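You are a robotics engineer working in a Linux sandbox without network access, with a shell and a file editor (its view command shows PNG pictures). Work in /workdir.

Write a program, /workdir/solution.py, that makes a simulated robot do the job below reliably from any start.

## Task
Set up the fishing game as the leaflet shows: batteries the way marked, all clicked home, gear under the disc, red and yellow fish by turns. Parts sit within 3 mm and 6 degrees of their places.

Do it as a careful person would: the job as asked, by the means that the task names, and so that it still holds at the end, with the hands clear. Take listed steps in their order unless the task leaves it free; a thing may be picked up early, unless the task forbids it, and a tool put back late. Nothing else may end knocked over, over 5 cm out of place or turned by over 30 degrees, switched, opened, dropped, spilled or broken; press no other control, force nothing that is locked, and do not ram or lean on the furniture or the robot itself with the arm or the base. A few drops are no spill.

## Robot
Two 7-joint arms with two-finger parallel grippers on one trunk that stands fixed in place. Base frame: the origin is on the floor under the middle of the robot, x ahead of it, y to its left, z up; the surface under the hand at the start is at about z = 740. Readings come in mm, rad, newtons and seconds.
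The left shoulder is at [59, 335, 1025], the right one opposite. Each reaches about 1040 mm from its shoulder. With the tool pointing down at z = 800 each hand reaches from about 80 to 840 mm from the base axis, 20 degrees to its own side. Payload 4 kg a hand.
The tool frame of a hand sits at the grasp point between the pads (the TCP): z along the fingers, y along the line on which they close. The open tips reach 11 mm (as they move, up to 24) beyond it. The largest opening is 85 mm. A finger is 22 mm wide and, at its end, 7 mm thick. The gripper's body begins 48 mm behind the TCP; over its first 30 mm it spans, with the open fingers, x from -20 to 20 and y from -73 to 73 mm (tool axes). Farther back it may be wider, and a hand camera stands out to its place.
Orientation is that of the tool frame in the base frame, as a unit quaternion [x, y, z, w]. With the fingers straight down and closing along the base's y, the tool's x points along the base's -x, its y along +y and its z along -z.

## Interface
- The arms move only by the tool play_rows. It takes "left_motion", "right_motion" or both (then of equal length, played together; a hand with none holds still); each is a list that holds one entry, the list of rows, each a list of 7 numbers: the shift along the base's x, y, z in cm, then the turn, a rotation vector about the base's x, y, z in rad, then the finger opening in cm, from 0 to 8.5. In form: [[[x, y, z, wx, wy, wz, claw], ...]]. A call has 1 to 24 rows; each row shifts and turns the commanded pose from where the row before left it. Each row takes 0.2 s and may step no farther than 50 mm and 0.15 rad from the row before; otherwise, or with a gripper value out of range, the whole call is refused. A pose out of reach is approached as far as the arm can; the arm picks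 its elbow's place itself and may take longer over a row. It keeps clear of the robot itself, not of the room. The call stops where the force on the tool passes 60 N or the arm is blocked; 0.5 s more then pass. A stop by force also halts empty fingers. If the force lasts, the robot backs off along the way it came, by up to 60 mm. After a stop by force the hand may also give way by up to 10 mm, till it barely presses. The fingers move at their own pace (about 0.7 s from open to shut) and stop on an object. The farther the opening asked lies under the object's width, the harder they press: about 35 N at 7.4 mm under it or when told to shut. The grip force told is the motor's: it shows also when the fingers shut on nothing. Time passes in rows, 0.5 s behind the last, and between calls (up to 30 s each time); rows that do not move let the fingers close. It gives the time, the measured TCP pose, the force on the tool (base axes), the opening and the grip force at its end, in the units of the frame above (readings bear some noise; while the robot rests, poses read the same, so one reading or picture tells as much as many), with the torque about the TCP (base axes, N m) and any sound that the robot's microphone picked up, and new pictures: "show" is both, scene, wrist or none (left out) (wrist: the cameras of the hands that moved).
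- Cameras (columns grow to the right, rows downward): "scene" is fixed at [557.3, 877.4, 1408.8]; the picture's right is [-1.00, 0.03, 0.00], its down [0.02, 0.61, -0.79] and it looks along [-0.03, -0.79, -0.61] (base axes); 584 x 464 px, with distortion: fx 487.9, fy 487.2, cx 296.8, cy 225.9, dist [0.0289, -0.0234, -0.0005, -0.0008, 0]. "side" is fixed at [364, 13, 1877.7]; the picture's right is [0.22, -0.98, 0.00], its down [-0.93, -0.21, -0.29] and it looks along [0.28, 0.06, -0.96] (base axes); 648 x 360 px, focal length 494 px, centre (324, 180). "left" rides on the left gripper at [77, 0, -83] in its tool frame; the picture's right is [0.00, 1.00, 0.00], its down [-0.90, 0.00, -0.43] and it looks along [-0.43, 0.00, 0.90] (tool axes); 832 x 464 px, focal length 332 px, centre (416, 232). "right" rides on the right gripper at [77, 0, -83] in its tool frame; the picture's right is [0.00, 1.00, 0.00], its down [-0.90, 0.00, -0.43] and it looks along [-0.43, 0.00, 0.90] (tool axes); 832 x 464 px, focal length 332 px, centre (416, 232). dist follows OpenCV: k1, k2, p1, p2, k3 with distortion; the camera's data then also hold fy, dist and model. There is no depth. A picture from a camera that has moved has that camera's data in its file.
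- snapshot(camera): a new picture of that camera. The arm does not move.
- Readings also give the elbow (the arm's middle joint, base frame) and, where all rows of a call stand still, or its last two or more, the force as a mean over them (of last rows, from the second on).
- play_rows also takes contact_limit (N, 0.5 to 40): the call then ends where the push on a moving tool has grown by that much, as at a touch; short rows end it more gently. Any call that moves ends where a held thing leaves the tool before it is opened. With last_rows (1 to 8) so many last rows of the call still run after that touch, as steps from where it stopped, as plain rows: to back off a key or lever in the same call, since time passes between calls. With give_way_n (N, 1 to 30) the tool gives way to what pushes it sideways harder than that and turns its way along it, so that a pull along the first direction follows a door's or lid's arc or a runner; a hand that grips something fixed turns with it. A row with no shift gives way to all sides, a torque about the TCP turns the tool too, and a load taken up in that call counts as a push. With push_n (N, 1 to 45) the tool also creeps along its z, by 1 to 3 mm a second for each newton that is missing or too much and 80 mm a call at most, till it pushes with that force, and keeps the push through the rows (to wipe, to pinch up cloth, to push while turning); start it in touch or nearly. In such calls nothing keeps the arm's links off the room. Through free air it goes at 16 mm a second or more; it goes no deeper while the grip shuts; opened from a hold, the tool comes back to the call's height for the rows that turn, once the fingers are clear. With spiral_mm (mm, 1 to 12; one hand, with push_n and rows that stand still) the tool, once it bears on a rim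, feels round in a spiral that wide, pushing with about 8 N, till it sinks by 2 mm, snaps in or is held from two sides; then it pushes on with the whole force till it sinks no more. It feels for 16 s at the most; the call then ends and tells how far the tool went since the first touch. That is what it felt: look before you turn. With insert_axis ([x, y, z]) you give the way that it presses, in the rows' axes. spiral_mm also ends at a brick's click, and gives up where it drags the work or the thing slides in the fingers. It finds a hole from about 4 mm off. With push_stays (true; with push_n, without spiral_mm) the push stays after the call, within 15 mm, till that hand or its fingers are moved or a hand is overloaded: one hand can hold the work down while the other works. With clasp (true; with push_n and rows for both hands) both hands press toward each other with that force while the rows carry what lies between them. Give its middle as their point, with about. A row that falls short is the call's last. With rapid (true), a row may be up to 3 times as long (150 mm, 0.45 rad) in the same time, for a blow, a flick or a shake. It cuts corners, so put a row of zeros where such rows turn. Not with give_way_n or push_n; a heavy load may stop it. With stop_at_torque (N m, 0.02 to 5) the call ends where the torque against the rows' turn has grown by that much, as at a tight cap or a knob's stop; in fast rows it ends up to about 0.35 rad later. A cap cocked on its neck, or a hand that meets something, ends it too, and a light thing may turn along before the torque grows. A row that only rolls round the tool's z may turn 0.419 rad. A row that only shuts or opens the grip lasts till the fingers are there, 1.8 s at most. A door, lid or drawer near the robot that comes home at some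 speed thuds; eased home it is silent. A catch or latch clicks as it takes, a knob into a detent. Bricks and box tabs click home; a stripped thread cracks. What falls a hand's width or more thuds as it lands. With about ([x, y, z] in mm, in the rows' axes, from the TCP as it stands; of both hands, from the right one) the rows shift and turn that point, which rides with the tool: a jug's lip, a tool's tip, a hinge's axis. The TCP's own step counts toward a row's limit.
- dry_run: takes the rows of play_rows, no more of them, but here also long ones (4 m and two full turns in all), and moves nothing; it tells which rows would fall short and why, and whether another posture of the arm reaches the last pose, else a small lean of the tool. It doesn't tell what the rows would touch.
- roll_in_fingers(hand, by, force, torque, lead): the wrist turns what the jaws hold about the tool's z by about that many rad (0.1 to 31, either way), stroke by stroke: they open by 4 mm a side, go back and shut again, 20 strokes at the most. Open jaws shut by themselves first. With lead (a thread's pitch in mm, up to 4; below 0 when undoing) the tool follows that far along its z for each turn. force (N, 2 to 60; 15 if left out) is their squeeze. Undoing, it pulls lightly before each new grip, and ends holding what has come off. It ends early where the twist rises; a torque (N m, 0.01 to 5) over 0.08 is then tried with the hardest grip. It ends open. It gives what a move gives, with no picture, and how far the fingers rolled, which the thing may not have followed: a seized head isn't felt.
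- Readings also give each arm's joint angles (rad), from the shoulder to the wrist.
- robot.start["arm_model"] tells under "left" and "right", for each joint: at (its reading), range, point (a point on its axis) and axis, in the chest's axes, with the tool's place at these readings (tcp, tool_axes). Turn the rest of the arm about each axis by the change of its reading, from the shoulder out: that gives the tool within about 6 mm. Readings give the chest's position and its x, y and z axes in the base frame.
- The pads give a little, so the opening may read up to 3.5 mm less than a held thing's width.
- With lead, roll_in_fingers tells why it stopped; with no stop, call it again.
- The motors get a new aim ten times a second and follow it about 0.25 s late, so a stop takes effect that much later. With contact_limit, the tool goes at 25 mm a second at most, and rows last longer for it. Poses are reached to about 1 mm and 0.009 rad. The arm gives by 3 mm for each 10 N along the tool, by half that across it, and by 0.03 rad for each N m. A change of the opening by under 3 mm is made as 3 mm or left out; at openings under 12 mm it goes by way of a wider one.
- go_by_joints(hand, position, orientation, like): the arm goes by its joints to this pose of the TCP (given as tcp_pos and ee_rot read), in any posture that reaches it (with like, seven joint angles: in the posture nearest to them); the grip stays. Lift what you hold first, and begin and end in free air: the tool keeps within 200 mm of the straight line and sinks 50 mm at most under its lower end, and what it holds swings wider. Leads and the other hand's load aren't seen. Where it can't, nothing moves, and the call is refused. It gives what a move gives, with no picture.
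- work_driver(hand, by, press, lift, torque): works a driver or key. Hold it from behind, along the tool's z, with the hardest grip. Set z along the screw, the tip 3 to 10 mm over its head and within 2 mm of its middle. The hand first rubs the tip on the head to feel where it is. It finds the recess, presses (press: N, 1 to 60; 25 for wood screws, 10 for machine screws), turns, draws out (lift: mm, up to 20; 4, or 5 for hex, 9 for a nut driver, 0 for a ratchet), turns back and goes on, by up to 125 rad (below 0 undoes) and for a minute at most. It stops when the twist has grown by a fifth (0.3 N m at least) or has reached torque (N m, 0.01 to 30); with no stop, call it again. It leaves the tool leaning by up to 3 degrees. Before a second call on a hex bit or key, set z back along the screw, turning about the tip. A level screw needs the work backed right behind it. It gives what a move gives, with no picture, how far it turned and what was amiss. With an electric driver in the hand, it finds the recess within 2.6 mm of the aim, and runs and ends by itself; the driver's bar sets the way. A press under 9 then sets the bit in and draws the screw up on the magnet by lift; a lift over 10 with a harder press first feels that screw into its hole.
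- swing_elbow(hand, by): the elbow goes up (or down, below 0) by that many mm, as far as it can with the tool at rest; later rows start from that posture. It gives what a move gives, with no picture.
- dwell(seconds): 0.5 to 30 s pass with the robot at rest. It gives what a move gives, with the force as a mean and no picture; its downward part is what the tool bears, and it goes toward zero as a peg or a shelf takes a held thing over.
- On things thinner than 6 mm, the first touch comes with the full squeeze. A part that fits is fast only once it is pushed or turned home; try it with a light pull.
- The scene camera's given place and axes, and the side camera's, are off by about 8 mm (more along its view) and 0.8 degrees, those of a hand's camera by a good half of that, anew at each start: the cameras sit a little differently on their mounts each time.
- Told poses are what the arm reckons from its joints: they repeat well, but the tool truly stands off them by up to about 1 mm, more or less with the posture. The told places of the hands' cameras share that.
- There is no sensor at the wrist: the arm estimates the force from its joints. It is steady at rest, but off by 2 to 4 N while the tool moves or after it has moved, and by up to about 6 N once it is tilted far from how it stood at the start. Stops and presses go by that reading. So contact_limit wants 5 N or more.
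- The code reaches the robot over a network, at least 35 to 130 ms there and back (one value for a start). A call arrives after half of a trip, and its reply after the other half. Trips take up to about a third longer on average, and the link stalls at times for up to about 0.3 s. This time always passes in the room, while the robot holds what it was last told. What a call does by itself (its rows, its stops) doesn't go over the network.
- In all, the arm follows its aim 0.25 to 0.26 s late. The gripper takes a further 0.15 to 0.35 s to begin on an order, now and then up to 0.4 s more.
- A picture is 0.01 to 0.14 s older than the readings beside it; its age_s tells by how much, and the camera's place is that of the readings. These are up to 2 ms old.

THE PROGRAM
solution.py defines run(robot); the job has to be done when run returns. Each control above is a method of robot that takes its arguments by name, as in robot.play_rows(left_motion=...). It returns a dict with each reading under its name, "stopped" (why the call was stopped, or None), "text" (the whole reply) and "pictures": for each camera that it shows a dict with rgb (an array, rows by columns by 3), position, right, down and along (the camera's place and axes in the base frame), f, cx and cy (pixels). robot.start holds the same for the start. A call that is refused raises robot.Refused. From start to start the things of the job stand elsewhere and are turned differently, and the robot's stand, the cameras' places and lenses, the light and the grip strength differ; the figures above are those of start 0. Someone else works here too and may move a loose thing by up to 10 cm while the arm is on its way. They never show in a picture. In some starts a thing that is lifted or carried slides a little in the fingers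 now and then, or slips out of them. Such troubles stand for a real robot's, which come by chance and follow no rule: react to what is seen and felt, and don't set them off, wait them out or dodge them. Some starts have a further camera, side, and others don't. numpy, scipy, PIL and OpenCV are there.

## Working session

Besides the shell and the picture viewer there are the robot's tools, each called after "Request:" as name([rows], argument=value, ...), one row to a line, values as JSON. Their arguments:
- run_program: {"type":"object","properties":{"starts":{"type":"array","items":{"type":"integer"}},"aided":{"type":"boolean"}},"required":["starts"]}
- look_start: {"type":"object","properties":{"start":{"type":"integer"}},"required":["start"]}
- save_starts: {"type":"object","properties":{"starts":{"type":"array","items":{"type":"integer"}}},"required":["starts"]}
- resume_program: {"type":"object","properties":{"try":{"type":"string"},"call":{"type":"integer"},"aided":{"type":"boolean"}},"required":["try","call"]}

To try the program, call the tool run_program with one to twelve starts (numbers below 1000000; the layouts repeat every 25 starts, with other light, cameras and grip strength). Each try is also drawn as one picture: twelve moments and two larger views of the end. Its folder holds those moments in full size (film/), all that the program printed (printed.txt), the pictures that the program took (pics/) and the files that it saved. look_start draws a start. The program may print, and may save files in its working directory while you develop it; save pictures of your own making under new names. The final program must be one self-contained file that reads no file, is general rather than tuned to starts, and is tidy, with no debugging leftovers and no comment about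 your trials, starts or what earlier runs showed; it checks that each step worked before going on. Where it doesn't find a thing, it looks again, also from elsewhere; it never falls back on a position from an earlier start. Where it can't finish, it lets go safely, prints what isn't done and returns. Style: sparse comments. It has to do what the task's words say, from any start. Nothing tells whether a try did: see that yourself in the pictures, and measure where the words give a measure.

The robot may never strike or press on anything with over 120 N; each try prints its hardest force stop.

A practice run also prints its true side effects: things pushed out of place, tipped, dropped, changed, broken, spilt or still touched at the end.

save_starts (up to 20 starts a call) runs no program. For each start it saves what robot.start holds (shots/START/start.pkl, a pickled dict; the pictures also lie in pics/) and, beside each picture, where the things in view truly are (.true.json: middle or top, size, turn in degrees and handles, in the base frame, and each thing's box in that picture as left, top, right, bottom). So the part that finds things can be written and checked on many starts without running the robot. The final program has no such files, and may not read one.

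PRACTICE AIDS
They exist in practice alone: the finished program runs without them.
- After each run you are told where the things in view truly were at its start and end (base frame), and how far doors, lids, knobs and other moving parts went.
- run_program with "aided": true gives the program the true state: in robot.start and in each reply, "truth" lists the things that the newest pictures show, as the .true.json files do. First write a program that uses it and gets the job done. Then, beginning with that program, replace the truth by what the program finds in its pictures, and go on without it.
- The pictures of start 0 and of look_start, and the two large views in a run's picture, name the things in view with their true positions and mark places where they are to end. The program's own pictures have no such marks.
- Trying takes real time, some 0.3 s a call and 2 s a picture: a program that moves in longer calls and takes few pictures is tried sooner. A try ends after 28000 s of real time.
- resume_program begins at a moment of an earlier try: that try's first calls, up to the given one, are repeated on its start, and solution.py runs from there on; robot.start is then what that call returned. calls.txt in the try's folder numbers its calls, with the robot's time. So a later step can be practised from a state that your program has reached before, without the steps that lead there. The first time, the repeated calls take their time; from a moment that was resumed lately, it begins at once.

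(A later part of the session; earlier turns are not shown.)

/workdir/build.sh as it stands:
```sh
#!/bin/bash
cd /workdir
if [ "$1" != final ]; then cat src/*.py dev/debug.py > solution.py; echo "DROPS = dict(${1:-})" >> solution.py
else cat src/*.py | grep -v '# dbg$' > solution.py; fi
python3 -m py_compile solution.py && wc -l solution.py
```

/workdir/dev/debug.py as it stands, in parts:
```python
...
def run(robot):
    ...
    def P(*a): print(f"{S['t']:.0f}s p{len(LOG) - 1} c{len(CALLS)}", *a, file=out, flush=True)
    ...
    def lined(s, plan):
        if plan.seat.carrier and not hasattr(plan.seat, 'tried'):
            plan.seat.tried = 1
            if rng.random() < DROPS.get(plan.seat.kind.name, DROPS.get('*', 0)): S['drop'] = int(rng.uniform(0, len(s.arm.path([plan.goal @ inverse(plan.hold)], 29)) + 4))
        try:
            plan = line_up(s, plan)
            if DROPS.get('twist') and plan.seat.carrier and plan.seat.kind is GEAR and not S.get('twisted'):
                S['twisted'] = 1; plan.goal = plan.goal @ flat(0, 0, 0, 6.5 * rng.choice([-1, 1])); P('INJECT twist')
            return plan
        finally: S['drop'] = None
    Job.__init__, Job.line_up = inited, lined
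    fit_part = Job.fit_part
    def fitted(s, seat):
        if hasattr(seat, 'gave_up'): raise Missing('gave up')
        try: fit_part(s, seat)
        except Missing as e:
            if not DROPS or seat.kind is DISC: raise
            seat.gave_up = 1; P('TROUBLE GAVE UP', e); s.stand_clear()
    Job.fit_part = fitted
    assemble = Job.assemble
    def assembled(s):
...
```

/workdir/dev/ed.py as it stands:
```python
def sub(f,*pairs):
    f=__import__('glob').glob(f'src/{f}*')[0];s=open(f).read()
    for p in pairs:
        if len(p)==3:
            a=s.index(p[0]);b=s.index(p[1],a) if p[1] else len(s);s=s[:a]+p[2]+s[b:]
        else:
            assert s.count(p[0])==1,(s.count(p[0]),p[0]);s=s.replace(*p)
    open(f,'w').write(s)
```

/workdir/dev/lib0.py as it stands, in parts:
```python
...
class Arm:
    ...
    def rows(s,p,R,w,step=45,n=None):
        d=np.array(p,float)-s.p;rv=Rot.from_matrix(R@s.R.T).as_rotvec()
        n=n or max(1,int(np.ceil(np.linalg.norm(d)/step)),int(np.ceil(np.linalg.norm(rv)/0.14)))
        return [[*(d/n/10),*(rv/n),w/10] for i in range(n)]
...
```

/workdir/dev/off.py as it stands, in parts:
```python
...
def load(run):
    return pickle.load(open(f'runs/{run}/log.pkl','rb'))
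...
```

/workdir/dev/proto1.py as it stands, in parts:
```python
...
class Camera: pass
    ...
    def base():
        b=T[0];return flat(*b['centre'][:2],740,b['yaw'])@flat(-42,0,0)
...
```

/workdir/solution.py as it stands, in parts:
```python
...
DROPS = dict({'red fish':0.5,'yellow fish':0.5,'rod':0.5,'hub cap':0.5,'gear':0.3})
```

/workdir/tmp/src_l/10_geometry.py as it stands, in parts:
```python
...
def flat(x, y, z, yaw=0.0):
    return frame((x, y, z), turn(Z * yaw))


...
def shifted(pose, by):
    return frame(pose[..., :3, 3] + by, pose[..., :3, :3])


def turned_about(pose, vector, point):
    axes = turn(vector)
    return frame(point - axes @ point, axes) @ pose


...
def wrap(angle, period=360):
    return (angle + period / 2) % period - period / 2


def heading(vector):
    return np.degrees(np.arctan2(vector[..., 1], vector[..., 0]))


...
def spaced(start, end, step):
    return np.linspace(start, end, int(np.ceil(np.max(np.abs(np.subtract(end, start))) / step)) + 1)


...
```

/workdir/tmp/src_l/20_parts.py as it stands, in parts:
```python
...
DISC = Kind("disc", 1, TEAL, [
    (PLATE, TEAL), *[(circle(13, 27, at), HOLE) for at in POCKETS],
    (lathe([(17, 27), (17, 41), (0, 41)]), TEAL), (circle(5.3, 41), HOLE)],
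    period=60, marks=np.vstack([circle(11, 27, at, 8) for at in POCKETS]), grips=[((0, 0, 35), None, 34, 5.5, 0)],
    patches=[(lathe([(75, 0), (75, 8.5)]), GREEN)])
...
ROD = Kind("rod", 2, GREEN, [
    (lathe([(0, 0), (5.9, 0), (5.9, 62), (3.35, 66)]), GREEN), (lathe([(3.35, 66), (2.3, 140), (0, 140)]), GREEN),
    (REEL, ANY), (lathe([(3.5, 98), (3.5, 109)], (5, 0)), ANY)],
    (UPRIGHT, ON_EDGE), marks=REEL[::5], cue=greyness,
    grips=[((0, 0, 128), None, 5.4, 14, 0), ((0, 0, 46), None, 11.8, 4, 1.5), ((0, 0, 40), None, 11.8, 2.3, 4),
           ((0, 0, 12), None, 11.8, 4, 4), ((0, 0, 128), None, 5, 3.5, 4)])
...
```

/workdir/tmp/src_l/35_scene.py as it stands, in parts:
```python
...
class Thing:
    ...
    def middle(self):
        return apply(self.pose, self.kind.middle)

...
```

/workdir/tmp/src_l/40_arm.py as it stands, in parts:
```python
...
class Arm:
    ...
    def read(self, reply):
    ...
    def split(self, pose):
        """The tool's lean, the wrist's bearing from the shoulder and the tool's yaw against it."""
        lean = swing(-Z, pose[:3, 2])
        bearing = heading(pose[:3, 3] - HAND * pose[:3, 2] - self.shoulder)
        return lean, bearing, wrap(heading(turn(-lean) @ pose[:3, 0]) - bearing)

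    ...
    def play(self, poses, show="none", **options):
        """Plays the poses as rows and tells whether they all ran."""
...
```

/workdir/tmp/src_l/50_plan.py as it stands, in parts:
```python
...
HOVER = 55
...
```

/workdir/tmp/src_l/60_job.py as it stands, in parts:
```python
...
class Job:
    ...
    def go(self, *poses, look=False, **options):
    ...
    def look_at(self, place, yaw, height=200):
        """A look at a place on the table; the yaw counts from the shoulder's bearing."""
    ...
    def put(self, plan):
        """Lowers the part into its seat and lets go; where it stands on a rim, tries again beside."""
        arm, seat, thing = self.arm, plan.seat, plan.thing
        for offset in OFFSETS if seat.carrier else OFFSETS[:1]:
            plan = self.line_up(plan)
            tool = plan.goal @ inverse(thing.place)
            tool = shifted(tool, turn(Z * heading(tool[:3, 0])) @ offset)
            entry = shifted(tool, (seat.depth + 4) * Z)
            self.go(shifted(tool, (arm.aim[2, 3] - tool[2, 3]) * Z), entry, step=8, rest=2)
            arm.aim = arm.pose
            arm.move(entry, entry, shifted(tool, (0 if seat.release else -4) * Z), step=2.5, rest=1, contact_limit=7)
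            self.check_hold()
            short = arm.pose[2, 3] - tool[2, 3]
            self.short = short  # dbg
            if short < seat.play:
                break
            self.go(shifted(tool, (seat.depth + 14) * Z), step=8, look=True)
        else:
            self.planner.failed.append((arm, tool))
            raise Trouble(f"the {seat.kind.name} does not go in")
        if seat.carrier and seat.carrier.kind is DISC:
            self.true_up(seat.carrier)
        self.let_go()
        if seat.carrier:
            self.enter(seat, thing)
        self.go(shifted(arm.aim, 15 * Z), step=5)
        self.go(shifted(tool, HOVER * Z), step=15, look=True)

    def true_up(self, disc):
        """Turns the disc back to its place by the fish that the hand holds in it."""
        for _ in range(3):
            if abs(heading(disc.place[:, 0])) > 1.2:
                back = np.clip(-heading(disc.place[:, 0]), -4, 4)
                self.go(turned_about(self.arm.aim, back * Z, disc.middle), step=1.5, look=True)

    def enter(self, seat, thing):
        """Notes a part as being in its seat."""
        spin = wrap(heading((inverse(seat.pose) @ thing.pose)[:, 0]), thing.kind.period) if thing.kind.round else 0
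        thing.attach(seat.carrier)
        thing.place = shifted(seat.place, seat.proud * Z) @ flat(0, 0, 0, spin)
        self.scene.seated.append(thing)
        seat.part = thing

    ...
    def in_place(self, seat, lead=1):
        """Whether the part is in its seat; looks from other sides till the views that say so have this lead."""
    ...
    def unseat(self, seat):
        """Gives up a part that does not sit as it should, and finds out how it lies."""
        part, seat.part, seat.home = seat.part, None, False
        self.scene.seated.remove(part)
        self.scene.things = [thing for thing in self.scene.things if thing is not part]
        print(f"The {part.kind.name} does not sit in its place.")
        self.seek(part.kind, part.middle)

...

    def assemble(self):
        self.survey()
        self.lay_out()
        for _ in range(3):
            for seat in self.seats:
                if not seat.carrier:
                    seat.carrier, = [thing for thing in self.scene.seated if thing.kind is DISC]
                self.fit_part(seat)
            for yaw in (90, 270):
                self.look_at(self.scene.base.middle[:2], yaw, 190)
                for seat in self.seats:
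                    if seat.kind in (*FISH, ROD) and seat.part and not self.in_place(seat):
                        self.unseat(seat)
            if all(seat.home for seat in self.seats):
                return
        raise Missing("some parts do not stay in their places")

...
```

```bash
cd /workdir && cat > dev/tilts.py <<'EOF'
# tilts.py 'NNN*': last true tilt of the parts, and the disc's turn on the base over time (aided runs)
import sys, glob, pickle
for f in sorted(g for a in sys.argv[1:] for g in glob.glob(f'runs/{a}/calls.pkl')):
    S, C = pickle.load(open(f, 'rb')); last = {}; seq = []
    for i, (n, k, r) in enumerate(C):
        if not r['pictures']: continue
        T = r.get('truth') or []
        for name in {t['name'] for t in T}: last[name] = [t for t in T if t['name'] == name]
        if 'pond disc' in last and 'fishing game base' in last and abs(last['pond disc'][0]['centre'][2] - 783.5) < 1:
            a = round((last['pond disc'][0]['yaw'] - last['fishing game base'][0]['yaw'] + 30) % 60 - 30)
            if not seq or abs(a - seq[-1][1]) > 1: seq.append((i + 1, a))
    print(f.split('/')[1], 'max tilt', {n: m for n, T in last.items() if (m := max(t['tilt'] for t in T)) > 2 and 'battery' not in n and 'machine' not in n}, 'disc', seq)
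EOF
python3 dev/tilts.py '039*'; grep -v " held \|lined\|scene" runs/039_start818/out.txt | tail -62 | head -46 | cut -c1-200
```

```text
039_start812 max tilt {} disc [(139, 0)]
039_start813 max tilt {} disc [(155, 0)]
039_start814 max tilt {} disc [(145, 0)]
039_start815 max tilt {} disc [(134, 0)]
039_start816 max tilt {} disc [(130, 1)]
039_start817 max tilt {} disc [(142, -1)]
039_start818 max tilt {} disc [(154, 0), (480, -3), (519, 0), (520, 3), (521, 5)]
039_start819 max tilt {} disc [(151, -1)]
1031s p160 c437  in_place True yellow fish [1, 0, 2, 0]
1031s p160 c437 DONE yellow fish cpu 24
1031s p160 c437   plan yellow fish 0.6 (0.1s) left w 24 [647.  381.3 782. ] yaw 49 tilt 0 -> seat [574.9  23.3 816.9] yaw -82 tilt 0 | thing [647.  381.3 739.9] yaw 49 tilt 0 TRUE d[-2.  -3.7 -0.1] ya
1044s p161 c441   plan yellow fish 0.2 (0.1s) left w 24 [650.6 385.5 782. ] yaw 49 tilt 0 -> seat [574.9  23.3 816.9] yaw -82 tilt 0 | thing [650.6 385.5 740. ] yaw 49 tilt 0 TRUE d[ 1.6  0.5 -0. ] ya
1048s p162 c443   plan yellow fish 0.2 (0.1s) left w 24 [650.3 385.3 782. ] yaw 48 tilt 0 -> seat [574.9  23.3 816.9] yaw -82 tilt 0 | thing [650.3 385.3 739.9] yaw 48 tilt 0 TRUE d[ 1.3  0.3 -0.1] ya
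1058s p164 c448  took w 24.4
1058s p164 c448 INJECT yellow fish
1066s p164 c451 TROUBLE in line_up the yellow fish has slipped out of the fingers [579.4 155.2 839. ] yaw -164 tilt 0 w 14.8
1095s p168 c463   HUNT yellow fish [579. 155. 817.] (0s) [0.9 1. ] askew False [595.8  72.6 751.3] yaw 94 tilt 88 TRUE d[ 1.4 -0.4  0. ] yaw -177.0 tilt 90
1095s p168 c463   plan yellow fish 0.6 (0.4s) left w 24 [440.9 311.2 782. ] yaw -103 tilt 0 -> seat [576.5  22.8 817.1] yaw 143 tilt 0 | thing [440.9 311.2 740. ] yaw 32 tilt 0 TRUE d[-0.1 -0.8 -0. ] 
1101s p169 c465   plan yellow fish 0.2 (0.1s) left w 24 [441. 311. 782.] yaw -105 tilt 0 -> seat [576.5  22.8 817.1] yaw 143 tilt 0 | thing [441. 311. 740.] yaw 30 tilt 0 TRUE d[-0. -1. -0.] yaw 39.0 
1105s p170 c467   plan yellow fish 0.2 (0.1s) left w 24 [440.9 311.1 782. ] yaw -103 tilt 0 -> seat [576.5  22.8 817.1] yaw 143 tilt 0 | thing [440.9 311.1 739.9] yaw 32 tilt 0 TRUE d[-0.1 -0.9 -0.1] 
1114s p172 c472  took w 24.0
1141s p178 c483  put yellow fish short -1.3 TRUE d[-2.3  0.6  0.5] yaw -76.0 tilt 0
1143s p179 c484  in_place True yellow fish [1, 0, 2, 0]
1143s p179 c484 DONE yellow fish cpu 12
1143s p179 c484   plan yellow fish 7.6 (0.7s) left w 24 [592.1 104.1 769.8] yaw 93 tilt 40 -> TABLE [415.7 -29.9 773.2] yaw 60 tilt 48 | thing [593.5  71.6 751.3] yaw 93 tilt 88 TRUE d[-0.4 -1.4  0. ]
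1150s p180 c487   plan yellow fish 7.2 (0.7s) left w 24 [593.1 103.5 769.9] yaw 93 tilt 40 -> TABLE [415.7 -15.1 773.2] yaw 60 tilt 48 | thing [594.5  71.  751.3] yaw 93 tilt 88 TRUE d[ 0.6 -2.1  0. ]
1155s p181 c489   plan yellow fish 7.2 (0.6s) left w 24 [593.4 103.7 769.9] yaw 93 tilt 40 -> TABLE [415.7 -15.1 773.2] yaw 60 tilt 48 | thing [595.   71.2 751.3] yaw 93 tilt 88 TRUE d[ 1.  -1.8  0. ]
1164s p183 c494  took w 24.0
1186s p186 c505  put yellow fish short -1.5 TRUE d[ 0.3  0.1 -0.1] yaw 140.0 tilt 0
1186s p186 c505   plan yellow fish 0.5 (0.1s) left w 24 [423.3  -1.9 781.9] yaw 90 tilt 0 -> seat [540.2 -61.3 817.2] yaw 155 tilt 0 | thing [423.3  -1.9 739.9] yaw -150 tilt 0 TRUE d[ 0.3  0.1 -0.1] 
1192s p187 c508   plan yellow fish 0.3 (0.1s) left w 24 [423.2  -1.7 782. ] yaw 91 tilt 0 -> seat [539.1 -61.1 817.1] yaw 154 tilt 0 | thing [423.2  -1.7 739.9] yaw -149 tilt 0 TRUE d[ 0.2  0.3 -0.1] 
1202s p189 c513  took w 24.4
1227s p195 c524  put yellow fish short -1.4 TRUE d[-1.1 -0.2  0.3] yaw -149.0 tilt 0
1227s p195 c524  in_place True yellow fish [1, 0]
1227s p195 c524 DONE yellow fish cpu 12
1227s p195 c524   plan rod 0.5 (0.4s) right w 5.4 [ 710.3 -290.   888.2] yaw -91 tilt 0 -> seat [ 664.3 -168.3  898.7] yaw -98 tilt 0 | thing [ 710.3 -289.9  749.8] yaw -76 tilt 0 TRUE d[ 1.3 -0.9 -0.
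1242s p196 c528   plan rod 0.2 (0.3s) right w 5.4 [ 711.8 -288.6  888.3] yaw -97 tilt 0 -> seat [ 665.1 -167.1  898.2] yaw -113 tilt 0 | thing [ 711.8 -288.6  749.9] yaw -67 tilt 0 TRUE d[ 2.8  0.4 -0
1251s p198 c533  took w 5.2
1251s p198 c533 INJECT rod
1256s p198 c535 TROUBLE in line_up the rod has slipped out of the fingers [ 683.9 -214.8  946.7] yaw -107 tilt 0 w 0.0
1281s p202 c544   HUNT rod [ 684. -215.  879.] (17s) 0.65 askew True [ 711.1 -288.7  745.7] yaw 123 tilt 0 TRUE d[ 2.3  1.3 -4.3] yaw -69.0 tilt 0
1281s p202 c544   plan rod 0.6 (0.4s) right w 5.4 [ 724.4 -342.6  888.3] yaw 87 tilt 0 -> seat [ 664.8 -166.1  898.2] yaw 67 tilt 0 | thing [ 724.4 -342.6  749.9] yaw -63 tilt 0 TRUE d[ 2.4  0.4 -0.1]
1303s p203 c546   plan rod 0.2 (0.1s) right w 5.4 [ 724.4 -343.1  888.3] yaw 85 tilt 0 -> seat [ 665.4 -166.2  898.4] yaw 82 tilt 0 | thing [ 724.4 -343.1  749.9] yaw -80 tilt 0 TRUE d[ 2.4 -0.1 -0.1]
1312s p205 c551  took w 5.2
1333s p208 c559  put rod short -0.4 TRUE d[ 2.6  0.2 -0.1] yaw -80.0 tilt 0
1339s p209 c561  in_place True rod [1, 0, 2, 0]
1339s p209 c561 DONE rod cpu 26
1339s p209 c561   plan rod 0.5 (0.1s) right w 5.4 [ 711.4 -288.6  888.2] yaw -170 tilt 0 -> seat [ 536.9 -182.2  898.3] yaw 172 tilt 0 | thing [ 711.4 -288.6  749.8] yaw -65 tilt 0 TRUE d[ 1.4  1.4 -0
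1342s p210 c562   plan rod 0.1 (0.1s) right w 5.4 [ 711.6 -289.2  888.3] yaw -171 tilt 0 -> seat [ 536.5 -181.9  898.3] yaw -158 tilt 0 | thing [ 711.7 -289.2  749.9] yaw -96 tilt 0 TRUE d[ 1.7  0.8 -
1351s p212 c567  took w 5.2
1367s p214 c573  put rod short 0.1 TRUE d[ 2.6 -0.4 -0.1] yaw -95.0 tilt 0
1367s p214 c573  in_place True rod [1, 0]
1367s p214 c573 DONE rod cpu 3
1373s p215 c575  in_place True red fish [1, 0]
```

```bash
cd /workdir && export OMP_NUM_THREADS=1 && cat > tmp/t1.py <<'EOF'
exec(open('dev/off.py').read())
run = '039_start818'; L = load(run); S, C = pickle.load(open(f'runs/{run}/calls.pkl', 'rb'))
for c in list(range(474, 485)) + list(range(515, 526)):
    n, k, r = C[c - 1]; i = r['pictures'].get('left'); rows = np.array(k.get('left_motion', [[[0] * 7]])[0])
    o = [c, n[:5], len(rows), (10 * rows[:, :3].sum(0)).round(1), np.degrees(rows[:, 5].sum()).round(1), np.array(r['left_tcp_pos']), np.array(r['left_contact_force']), r['left_width']]
    if i is not None and 'things' in L[i]:
        d = dict(L[i]['things']); T = {t['name']: t for t in L[i]['truth']}
        o += ['p', i, 'est', round(wrap(heading(d['disc'][:, 0]), 60), 1), round(wrap(heading(d['base'][:, 0]), 60), 1), 'true', wrap(T['pond disc']['yaw'], 60), wrap(T['fishing game base']['yaw'], 60)]
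    print(*o)
EOF
python3 tmp/t1.py; python3 dev/tilts.py '02[45]*' '03[1-8]*' | awk -F'disc \\[' '$2 ~ /\), \(/' | cut -c1-220
```

```text
474 play_ 3 [-1.3  0.7  0. ] -0.1 [576.   22.9 876.7] [ 0.4  1.9 -1.8] 24.0
475 play_ 6 [ -0.2   0.1 -30.1] 0.0 [575.7  23.9 847.1] [ 1.   0.7 -0.3] 24.0 p 174 est -22.1 -23.4 true -22.0 -23.0
476 play_ 4 [-0.3 -0.1 -7.8] -0.0 [575.2  24.2 839.6] [1.4 1.3 0.3] 24.0
477 play_ 13 [ -0.1  -0.8 -23.6] 0.0 [575.9  22.8 818.7] [0.  0.9 5.2] 24.0
478 play_ 3 [1.2 0.1 0. ] -1.3 [576.4  23.  818.6] [0.1 1.4 5.2] 24.0 p 175 est -22.1 -23.4 true -23.0 -23.0
479 play_ 3 [1.2 0.1 0. ] -1.3 [578.   22.9 818.6] [-0.3  1.   4.7] 24.0 p 176 est -22.0 -23.3 true -24.0 -23.0
480 play_ 3 [1.2 0.1 0. ] -1.3 [579.1  22.7 818.5] [0.5 0.8 4.1] 24.0 p 177 est -22.0 -23.3 true -26.0 -23.0
481 play_ 3 [0. 0. 0.] 0.0 [579.1  22.7 818.8] [ 1.6  0.  -0.6] 27.6
482 play_ 4 [ 0.  0. 15.] 0.0 [579.   23.3 831.3] [ 0.9 -0.2 -1. ] 27.6
483 play_ 5 [-3.9  0.1 43.7] 3.7 [575.1  23.4 875. ] [0.7 1.  0. ] 27.6 p 178 est -24.8 -23.0 true -26.0 -23.0
484 play_ 6 [ 2.6  0.2 25. ] 6.4 [577.8  23.  900. ] [ 0.6 -0.6  0. ] 27.6 p 179 est -25.4 -23.1 true -26.0 -23.0
515 play_ 3 [-0.6 -0.3  0. ] 0.4 [539.4 -62.4 877.4] [-0.4  1.5 -0.7] 24.4
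516 play_ 6 [ -0.1   0.2 -30.8] -0.0 [538.9 -61.8 846.2] [ 0.9  0.  -0.3] 24.4 p 191 est -25.8 -23.2 true -26.0 -23.0
517 play_ 5 [-0.2 -0.1 -9.9] -0.1 [538.3 -62.  836.6] [ 0.1  1.  -1.7] 24.4
518 play_ 13 [  0.5   0.2 -23. ] -0.2 [539.8 -62.4 816.2] [1.7 0.3 4.4] 24.4
519 play_ 4 [ 1.5 -1.9  0. ] 2.6 [540.8 -63.7 816.4] [0.6 1.2 3.6] 24.4 p 192 est -25.7 -23.1 true -23.0 -23.0
520 play_ 4 [ 1.6 -1.9  0. ] 2.6 [542.4 -65.6 816.3] [0.7 1.9 3.2] 24.4 p 193 est -25.7 -23.0 true -20.0 -23.0
521 play_ 4 [ 1.6 -1.8  0. ] 2.6 [544.  -67.5 816.2] [0.6 2.4 3.3] 24.4 p 194 est -25.8 -23.2 true -18.0 -23.0
522 play_ 3 [0. 0. 0.] 0.0 [544.  -67.4 814.2] [ 2.1  0.6 -1.3] 28.8
523 play_ 4 [ 0.  0. 15.] 0.0 [543.6 -67.4 829.8] [ 2.2  0.8 -2.7] 28.8
524 play_ 5 [-5.2  5.7 41.8] -7.9 [539. -62. 871.] [ 2.3  0.7 -0.4] 28.8 p 195 est -17.4 -23.2 true -17.0 -23.0
525 play_ 12 [-50.9 245.1  66.8] -27.4 [487.7 183.6 937.8] [ 1.8  0.1 -1.4] 28.8
024_start502 max tilt {} disc [(115, 4), (166, 0), (167, -2)]
024_start504 max tilt {'red toy fish': 180} disc [(338, 0), (556, 2), (573, -2), (574, -5), (590, -1), (591, 2), (592, 5), (611, 1)]
024_start507 max tilt {} disc [(267, 1), (364, 3), (365, 1), (366, -1), (383, 1), (384, 3)]
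024_start516 max tilt {} disc [(296, 7), (332, 5), (333, 1), (336, -1), (595, 1)]
025_start600 max tilt {} disc [(191, 0), (248, -3), (262, 0), (320, 2)]
025_start607 max tilt {} disc [(155, 0), (241, 2), (261, -3), (275, -1), (276, 1), (277, 3)]
025_start624 max tilt {} disc [(160, 0), (237, 2)]
031_start701 max tilt {} disc [(226, 0), (350, 2), (402, 0)]
031_start705 max tilt {} disc [(366, -4), (406, -1)]
031_start708 max tilt {} disc [(181, 1), (300, -2), (306, -4), (309, -6), (318, -10), (321, -12), (324, -10), (330, -12), (408, -8), (409, -4), (410, 1)]
031_start719 max tilt {} disc [(206, 0), (266, 2), (284, 0), (330, 2), (355, 0)]
031_start721 max tilt {} disc [(249, 4), (275, 8), (319, 5), (320, 1), (321, -2), (340, 1), (476, 3), (481, 1), (506, -1), (559, 1)]
034_start700 max tilt {} disc [(274, 0), (442, -2), (474, 0)]
034_start704 max tilt {} disc [(217, 4), (309, 2), (310, 0)]
034_start706 max tilt {'drive gear': 180} disc [(205, -6), (227, -1)]
038_start3011 max tilt {} disc [(161, 0), (273, 2), (290, 0)]
```

```bash
cd /workdir && sed -n '/    def path/,/    def set_fingers/p' src/40_arm.py; cat > tmp/t2.py <<'EOF'
exec(open('dev/off.py').read())
E = []
for run in sorted(g[5:] for p in ('025', '031', '034', '038', '039') for g in glob.glob(f'runs/{p}*')):
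    L = load(run); l = [l for l in L if 'things' in l][-1]; d = dict(l['things']); T = {t['name']: t for t in l['truth'] or []}
    if 'pond disc' in T and 'disc' in d and abs(T['pond disc']['centre'][2] - 783.5) < 1:
        E.append((round(float(wrap(heading(d['disc'][:, 0]) - heading(d['base'][:, 0]), 60)), 1), int(wrap(T['pond disc']['yaw'] - T['fishing game base']['yaw'], 60))))
print(E)
EOF
OMP_NUM_THREADS=1 python3 tmp/t2.py
```

```text
    def path(self, goals, step=40):
        """Poses, one a row, through the goals; the wrist turns the way that its last joint allows."""
        poses, start = [], self.aim
        lean, bearing, yaw = self.split(start)
        joint = -self.side * (self.joints[6] + self.joints[4] * np.cos(np.radians(self.joints[5])))
        yaw = bearing + joint + wrap(yaw - joint)
        for goal in goals:
            new_lean, bearing, new_yaw = self.split(goal)
            if turn_between(goal, start) < 10 and norm(goal[:2, 3] - start[:2, 3]) < 30:
                new_yaw = yaw + wrap(bearing + new_yaw - yaw)
            else:
                roll = -self.posture(goal).roll
                new_yaw = bearing + roll + wrap(new_yaw - roll)
            shift = goal[:3, 3] - start[:3, 3]
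            rows = int(max(norm(shift) / step, np.hypot(new_yaw - yaw, norm(new_lean - lean)) / 7.5)) + 1
            for part in np.arange(1, rows + 1) / rows:
                upright = pointing_down(start[:3, 3] + part * shift, yaw + part * (new_yaw - yaw) + 180)
                poses.append(turned_about(upright, lean + part * (new_lean - lean), upright[:3, 3]))
            start, lean, yaw = goal, new_lean, new_yaw
        return poses

    def play(self, poses, show="none", **options):
        """Plays the poses as rows and tells whether they all ran."""
        for done in range(0, len(poses), 24):
            rows = []
            for pose in poses[done:done + 24]:
                spin = np.radians(turn_of(pose[:3, :3] @ self.aim[:3, :3].T))
                row = [*(pose[:3, 3] - self.aim[:3, 3]) / 10, *spin, self.opening / 10]
                rows.append([round(float(value), 5) for value in row])
                self.aim = pose
            options[f"{self.name}_motion"] = [rows]
            self.order("play_rows", show=show if done + 24 >= len(poses) else "none", **options)
            if self.reply["stopped"] or "out of reach" in self.reply["text"]:
                self.aim = self.pose
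                return False
        return True

    def move(self, *goals, step=40, rest=0, **options):
        poses = self.path(goals, step)
        done = self.play(poses + poses[-1:] * rest, **options)
        if "out of reach" in self.reply["text"]:
            reached = np.argmin([norm((pose - self.pose)[:3, 3]) + turn_between(pose, self.pose) for pose in poses])
            self.play(self.path(poses[:reached][:-9:-1]), options.get("show", "none"))
        if done and norm(self.force) < 6:
            lag = self.pose[:3, 3] - self.aim[:3, 3]
            spin = turn_of(self.pose[:3, :3] @ self.aim[:3, :3].T)
            share = 1 if norm(lag) > 2 or norm(spin) > 1.2 else 0.3
            self.aim = frame(self.aim[:3, 3] + share * lag, turn(share * spin) @ self.aim[:3, :3])
        return done

    def set_fingers(self, opening, **options):
[(1.7, 2), (0.5, 1), (1.1, 1), (0.5, 1), (3.2, 3), (0.0, 1), (0.7, 1), (0.0, 0), (-0.6, -1), (1.0, 1), (1.7, 1), (0.6, 1), (0.5, 1), (0.4, 0), (-0.1, 0), (0.3, 1), (1.1, 1), (-1.1, 0), (-0.6, 0), (-0.3, 0), (0.1, 1), (-0.4, 0), (1.4, 1), (0.6, 0), (0.1, 0), (0.6, 0), (-0.4, 0), (0.7, 1), (0.1, 0), (0.6, 1), (-0.1, 0), (-0.4, 0), (0.0, 0), (-0.5, 0), (0.5, 0), (-0.8, 0), (1.0, 1), (0.1, 0), (1.5, 2), (0.3, 0), (5.4, 6), (-0.2, -1)]
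```

```bash
cd /workdir && cat > tmp/e.py <<'EOF'
exec(open('dev/ed.py').read())
sub('60',('''        """Turns the disc back to its place''','''    def enter(''','''        """Turns the disc back to its place by the fish that the hand holds in it, which has some play."""
        back = np.clip(-heading(disc.place[:, 0]), -14, 14)
        if abs(back) > 1:
            angles = [*spaced(0, back + 0.8 * np.sign(back), 2).repeat(2), back]
            self.go(*[turned_about(self.arm.aim, angle * Z, disc.middle) for angle in angles], rest=2)
            disc.place = disc.place @ flat(0, 0, 0, back)

'''),
('''        self.go(shifted(tool, HOVER * Z), step=15, look=True)
''','''        self.go(shifted(arm.aim, (HOVER - 12) * Z), step=15, look=True)
'''),
('''            for yaw in (90, 270):
                self.look_at(self.scene.base.middle''','''            if all(seat.home for''','''            self.look_over()
'''),
('''    def assemble(self):''','''    def look_over(self):
        """Checks the parts that nothing holds fast. Setting a fish anew also trues up the disc."""
        for yaw in (90, 270):
            self.look_at(self.scene.base.middle[:2], yaw, 190)
            for seat in self.seats:
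                if seat.kind in (*FISH, ROD) and seat.part and not self.in_place(seat):
                    self.unseat(seat)
        pockets = [seat for seat in self.seats if seat.kind in FISH]
        if all(seat.home for seat in pockets) and abs(heading(pockets[-1].carrier.place[:, 0])) > 2.4:
            self.unseat(pockets[-1])

    def assemble(self):'''))
s=open('dev/debug.py').read()
s=s.replace("""            return plan
        finally""","""            if DROPS.get('spin') and plan.seat.carrier and plan.seat.kind is DISC:
                a = rng.uniform(3, 9) * rng.choice([-1, 1]); plan.goal = plan.goal @ flat(0, 0, 0, a); P('INJECT spin', a)
            return plan
        finally""")
s=s.replace("""    fit_part = Job.fit_part
""","""    true_up = Job.true_up
    def trued(s, disc):
        S['trued'] = S.get('trued', 0) + 1; a = heading(disc.place[:, 0])
        if S['trued'] > S.setdefault('skip', rng.choice([0, 6]) if DROPS.get('spin') else 0):
            true_up(s, disc); abs(a) > 1 and P(' TRUED', round(a, 1))
    Job.true_up = trued
    fit_part = Job.fit_part
""")
open('dev/debug.py','w').write(s)
EOF
python3 tmp/e.py; ./build.sh "{'spin':1}"
```

```text
2244 solution.py
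```

Request:
run_program(starts=[820,821,822,823,824], aided=true)

```text
start 820: the program ran to its end; ended at 1149 s after 501 calls; force stops 0; side effects: none; picture: runs/040_start820/film.png
truly, at the start (base frame, mm): fishing game base middle [456.0, 65.0, 776.0], turned -167.0 degrees; drive gear middle [380.0, -135.0, 745.0], turned 81.0 degrees; pond disc middle [535.0, 294.0, 760.0], turned 10.0 degrees; red toy fish middle [680.0, 122.0, 760.0], turned -174.0 degrees; yellow toy fish middle [696.0, 197.0, 760.0], turned -25.0 degrees; red toy fish middle [727.0, 321.0, 760.0], turned 4.0 degrees; yellow toy fish middle [499.0, 422.0, 760.0], turned -100.0 degrees; red toy fish middle [629.0, 510.0, 760.0], turned 71.0 degrees; yellow toy fish middle [567.0, 534.0, 760.0], turned -52.0 degrees; toy fishing rod middle [751.0, -31.0, 820.0], turned -76.0 degrees; toy fishing rod middle [765.0, -86.0, 820.0], turned -76.0 degrees; round battery middle [681.0, 28.0, 753.0], turned -21.0 degrees; round battery middle [521.0, -109.0, 753.0], turned -90.0 degrees; battery cover middle [643.0, -249.0, 758.0], turned 155.0 degrees; hub cap middle [531.0, -284.0, 749.0], turned -113.0 degrees; parts holder middle [708.0, -71.0, 760.0], turned -76.0 degrees
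truly, at the end (base frame, mm): fishing game base middle [456.0, 65.0, 776.0], turned -167.0 degrees; drive gear middle [440.0, 61.0, 765.0], turned 104.0 degrees; pond disc middle [497.0, 74.0, 783.0], turned 13.0 degrees; red toy fish middle [444.0, 61.0, 795.0], turned -163.0 degrees; yellow toy fish middle [549.0, 86.0, 795.0], turned -165.0 degrees; red toy fish middle [533.0, 35.0, 795.0], turned -164.0 degrees; yellow toy fish middle [481.0, 21.0, 795.0], turned -163.0 degrees; red toy fish middle [513.0, 125.0, 795.0], turned 92.0 degrees; yellow toy fish middle [461.0, 113.0, 795.0], turned -162.0 degrees; toy fishing rod middle [367.0, -22.0, 830.0], turned -98.0 degrees; toy fishing rod middle [339.0, 106.0, 830.0], turned -174.0 degrees; round battery middle [365.0, 59.0, 773.0], turned -167.0 degrees; round battery middle [372.0, 29.0, 773.0], turned -166.0 degrees; battery cover middle [368.0, 44.0, 786.0], turned -167.0 degrees; hub cap middle [497.0, 74.0, 814.0], turned -109.0 degrees
Trying again: the red fish has slipped out of the fingers.
The yellow fish does not sit in its place.
Trying again: the yellow fish does not go in.

start 821: the program ran to its end; ended at 1046 s after 448 calls; force stops 1, the hardest at 64 N; side effects: none; picture: runs/040_start821/film.png
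truly, at the start (base frame, mm): fishing game base middle [581.0, -135.0, 776.0], turned 3.0 degrees; drive gear middle [403.0, -374.0, 745.0], turned -83.0 degrees; pond disc middle [564.0, 137.0, 760.0], turned -131.0 degrees; red toy fish middle [792.0, 127.0, 760.0], turned 94.0 degrees; yellow toy fish middle [772.0, 70.0, 760.0], turned -106.0 degrees; red toy fish middle [897.0, 138.0, 760.0], turned 109.0 degrees; yellow toy fish middle [407.0, 228.0, 760.0], turned -62.0 degrees; red toy fish middle [452.0, 290.0, 760.0], turned -176.0 degrees; yellow toy fish middle [651.0, 332.0, 760.0], turned 131.0 degrees; toy fishing rod middle [590.0, -274.0, 820.0], turned -92.0 degrees; toy fishing rod middle [588.0, -330.0, 820.0], turned -92.0 degrees; round battery middle [691.0, -383.0, 753.0], turned 70.0 degrees; round battery middle [668.0, -309.0, 753.0], turned 84.0 degrees; battery cover middle [546.0, -574.0, 758.0], turned 70.0 degrees; hub cap middle [564.0, -433.0, 749.0], turned -115.0 degrees; parts holder middle [538.0, -300.0, 760.0], turned -92.0 degrees
truly, at the end (base frame, mm): fishing game base middle [581.0, -135.0, 776.0], turned 3.0 degrees; drive gear middle [597.0, -134.0, 765.0], turned -87.0 degrees; pond disc middle [539.0, -137.0, 783.0], turned -116.0 degrees; red toy fish middle [515.0, -184.0, 795.0], turned -36.0 degrees; yellow toy fish middle [569.0, -182.0, 795.0], turned -137.0 degrees; red toy fish middle [509.0, -92.0, 795.0], turned 2.0 degrees; yellow toy fish middle [564.0, -88.0, 795.0], turned -68.0 degrees; red toy fish middle [594.0, -133.0, 795.0], turned 3.0 degrees; yellow toy fish middle [486.0, -141.0, 795.0], turned -5.0 degrees; toy fishing rod middle [687.0, -196.0, 830.0], turned -4.0 degrees; toy fishing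 rod middle [681.0, -64.0, 830.0], turned -168.0 degrees; round battery middle [670.0, -115.0, 773.0], turned 3.0 degrees; round battery middle [671.0, -145.0, 773.0], turned 3.0 degrees; battery cover middle [671.0, -130.0, 786.0], turned 3.0 degrees; hub cap middle [539.0, -137.0, 814.0], turned -123.0 degrees; parts holder middle [513.0, -469.0, 760.0], turned -103.0 degrees
Trying again: the red fish has slipped out of the fingers.
The rod does not sit in its place.
Trying again: the right arm stopped short.

start 822: the program ran to its end; ended at 1029 s after 448 calls; force stops 0; side effects: none; picture: runs/040_start822/film.png
truly, at the start (base frame, mm): fishing game base middle [575.0, -19.0, 776.0], turned 174.0 degrees; drive gear middle [442.0, -263.0, 745.0], turned 92.0 degrees; pond disc middle [480.0, 205.0, 760.0], turned -11.0 degrees; red toy fish middle [729.0, 129.0, 760.0], turned -154.0 degrees; yellow toy fish middle [707.0, 228.0, 760.0], turned 133.0 degrees; red toy fish middle [746.0, 302.0, 760.0], turned -119.0 degrees; yellow toy fish middle [468.0, 419.0, 760.0], turned 152.0 degrees; red toy fish middle [605.0, 391.0, 760.0], turned 141.0 degrees; yellow toy fish middle [675.0, 300.0, 760.0], turned 94.0 degrees; toy fishing rod middle [664.0, -200.0, 820.0], turned -85.0 degrees; toy fishing rod middle [669.0, -255.0, 820.0], turned -85.0 degrees; round battery middle [766.0, -261.0, 753.0], turned 85.0 degrees; round battery middle [436.0, -152.0, 753.0], turned 54.0 degrees; battery cover middle [665.0, -429.0, 758.0], turned -136.0 degrees; hub cap middle [843.0, -354.0, 749.0], turned -133.0 degrees
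truly, at the end (base frame, mm): fishing game base middle [576.0, -19.0, 776.0], turned 174.0 degrees; drive gear middle [560.0, -17.0, 765.0], turned 83.0 degrees; pond disc middle [617.0, -24.0, 783.0], turned -8.0 degrees; red toy fish middle [651.0, 19.0, 795.0], turned 176.0 degrees; yellow toy fish middle [584.0, -65.0, 795.0], turned -138.0 degrees; red toy fish middle [638.0, -74.0, 795.0], turned 169.0 degrees; yellow toy fish middle [596.0, 27.0, 795.0], turned -133.0 degrees; red toy fish middle [565.0, -16.0, 795.0], turned 172.0 degrees; yellow toy fish middle [671.0, -31.0, 795.0], turned 169.0 degrees; toy fishing rod middle [479.0, 59.0, 830.0], turned -174.0 degrees; toy fishing rod middle [466.0, -69.0, 830.0], turned 163.0 degrees; round battery middle [488.0, 6.0, 773.0], turned 173.0 degrees; round battery middle [485.0, -24.0, 773.0], turned 174.0 degrees; battery cover middle [486.0, -9.0, 786.0], turned 174.0 degrees; hub cap middle [617.0, -23.0, 814.0], turned 139.0 degrees; parts holder middle [535.0, -252.0, 760.0], turned -120.0 degrees
Trying again: the hub cap has slipped out of the fingers.
Trying again: the yellow fish has slipped out of the fingers.
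The yellow fish does not sit in its place.

start 823: the program ran to its end; ended at 701 s after 303 calls; force stops 0; side effects: none; picture: runs/040_start823/film.png
truly, at the start (base frame, mm): fishing game base middle [605.0, -50.0, 776.0], turned -90.0 degrees; drive gear middle [394.0, -216.0, 745.0], turned -154.0 degrees; pond disc middle [495.0, 218.0, 760.0], turned 118.0 degrees; red toy fish middle [735.0, 233.0, 760.0], turned 56.0 degrees; yellow toy fish middle [680.0, 142.0, 760.0], turned 151.0 degrees; red toy fish middle [758.0, 292.0, 760.0], turned 79.0 degrees; yellow toy fish middle [615.0, 364.0, 760.0], turned -72.0 degrees; red toy fish middle [514.0, 373.0, 760.0], turned 155.0 degrees; yellow toy fish middle [708.0, 372.0, 760.0], turned -70.0 degrees; toy fishing rod middle [647.0, -257.0, 820.0], turned -90.0 degrees; toy fishing rod middle [647.0, -313.0, 820.0], turned -90.0 degrees; round battery middle [747.0, -86.0, 753.0], turned 69.0 degrees; round battery middle [447.0, -84.0, 753.0], turned 165.0 degrees; battery cover middle [727.0, -283.0, 758.0], turned 51.0 degrees; hub cap middle [452.0, -375.0, 749.0], turned 176.0 degrees; parts holder middle [595.0, -285.0, 760.0], turned -90.0 degrees
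truly, at the end (base frame, mm): fishing game base middle [605.0, -50.0, 776.0], turned -90.0 degrees; drive gear middle [605.0, -66.0, 765.0], turned 180.0 degrees; pond disc middle [606.0, -8.0, 783.0], turned 91.0 degrees; red toy fish middle [652.0, 20.0, 795.0], turned -87.0 degrees; yellow toy fish middle [560.0, -35.0, 795.0], turned -88.0 degrees; red toy fish middle [559.0, 18.0, 795.0], turned -87.0 degrees; yellow toy fish middle [653.0, -35.0, 795.0], turned -100.0 degrees; red toy fish middle [606.0, -62.0, 795.0], turned 162.0 degrees; yellow toy fish middle [605.0, 46.0, 795.0], turned -88.0 degrees; toy fishing rod middle [538.0, -153.0, 830.0], turned -92.0 degrees; toy fishing rod middle [666.0, -154.0, 830.0], turned -81.0 degrees; round battery middle [590.0, -140.0, 773.0], turned -89.0 degrees; round battery middle [620.0, -140.0, 773.0], turned -90.0 degrees; battery cover middle [605.0, -140.0, 786.0], turned 90.0 degrees; hub cap middle [605.0, -8.0, 815.0], turned 176.0 degrees; parts holder middle [595.0, -285.0, 760.0], turned -90.0 degrees

start 824: the program ran to its end; ended at 710 s after 314 calls; force stops 0; side effects: none; picture: runs/040_start824/film.png
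truly, at the start (base frame, mm): fishing game base middle [464.0, -52.0, 776.0], turned -172.0 degrees; drive gear middle [568.0, -348.0, 745.0], turned 59.0 degrees; pond disc middle [531.0, 224.0, 760.0], turned -92.0 degrees; red toy fish middle [672.0, 212.0, 760.0], turned -49.0 degrees; yellow toy fish middle [791.0, 58.0, 760.0], turned -102.0 degrees; red toy fish middle [754.0, 243.0, 760.0], turned -20.0 degrees; yellow toy fish middle [585.0, 412.0, 760.0], turned -14.0 degrees; red toy fish middle [778.0, 406.0, 760.0], turned -94.0 degrees; yellow toy fish middle [819.0, 167.0, 760.0], turned -51.0 degrees; toy fishing rod middle [664.0, -237.0, 820.0], turned -108.0 degrees; toy fishing rod middle [647.0, -291.0, 820.0], turned -108.0 degrees; round battery middle [649.0, -386.0, 753.0], turned 117.0 degrees; round battery middle [514.0, -412.0, 753.0], turned -94.0 degrees; battery cover middle [739.0, -452.0, 758.0], turned 148.0 degrees; hub cap middle [769.0, -161.0, 749.0], turned 89.0 degrees; parts holder middle [607.0, -248.0, 760.0], turned -108.0 degrees
truly, at the end (base frame, mm): fishing game base middle [464.0, -52.0, 776.0], turned -172.0 degrees; drive gear middle [449.0, -55.0, 765.0], turned -172.0 degrees; pond disc middle [506.0, -47.0, 783.0], turned -111.0 degrees; red toy fish middle [453.0, -54.0, 795.0], turned -175.0 degrees; yellow toy fish middle [559.0, -40.0, 795.0], turned -171.0 degrees; red toy fish middle [526.0, 3.0, 795.0], turned -178.0 degrees; yellow toy fish middle [486.0, -97.0, 795.0], turned -174.0 degrees; red toy fish middle [539.0, -89.0, 795.0], turned -175.0 degrees; yellow toy fish middle [473.0, -5.0, 795.0], turned -173.0 degrees; toy fishing rod middle [352.0, -2.0, 830.0], turned -171.0 degrees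; toy fishing rod middle [370.0, -128.0, 830.0], turned -173.0 degrees; round battery middle [373.0, -50.0, 773.0], turned -172.0 degrees; round battery middle [377.0, -80.0, 773.0], turned -172.0 degrees; battery cover middle [375.0, -65.0, 786.0], turned -172.0 degrees; hub cap middle [506.0, -46.0, 814.0], turned 86.0 degrees; parts holder middle [607.0, -248.0, 760.0], turned -108.0 degrees
```

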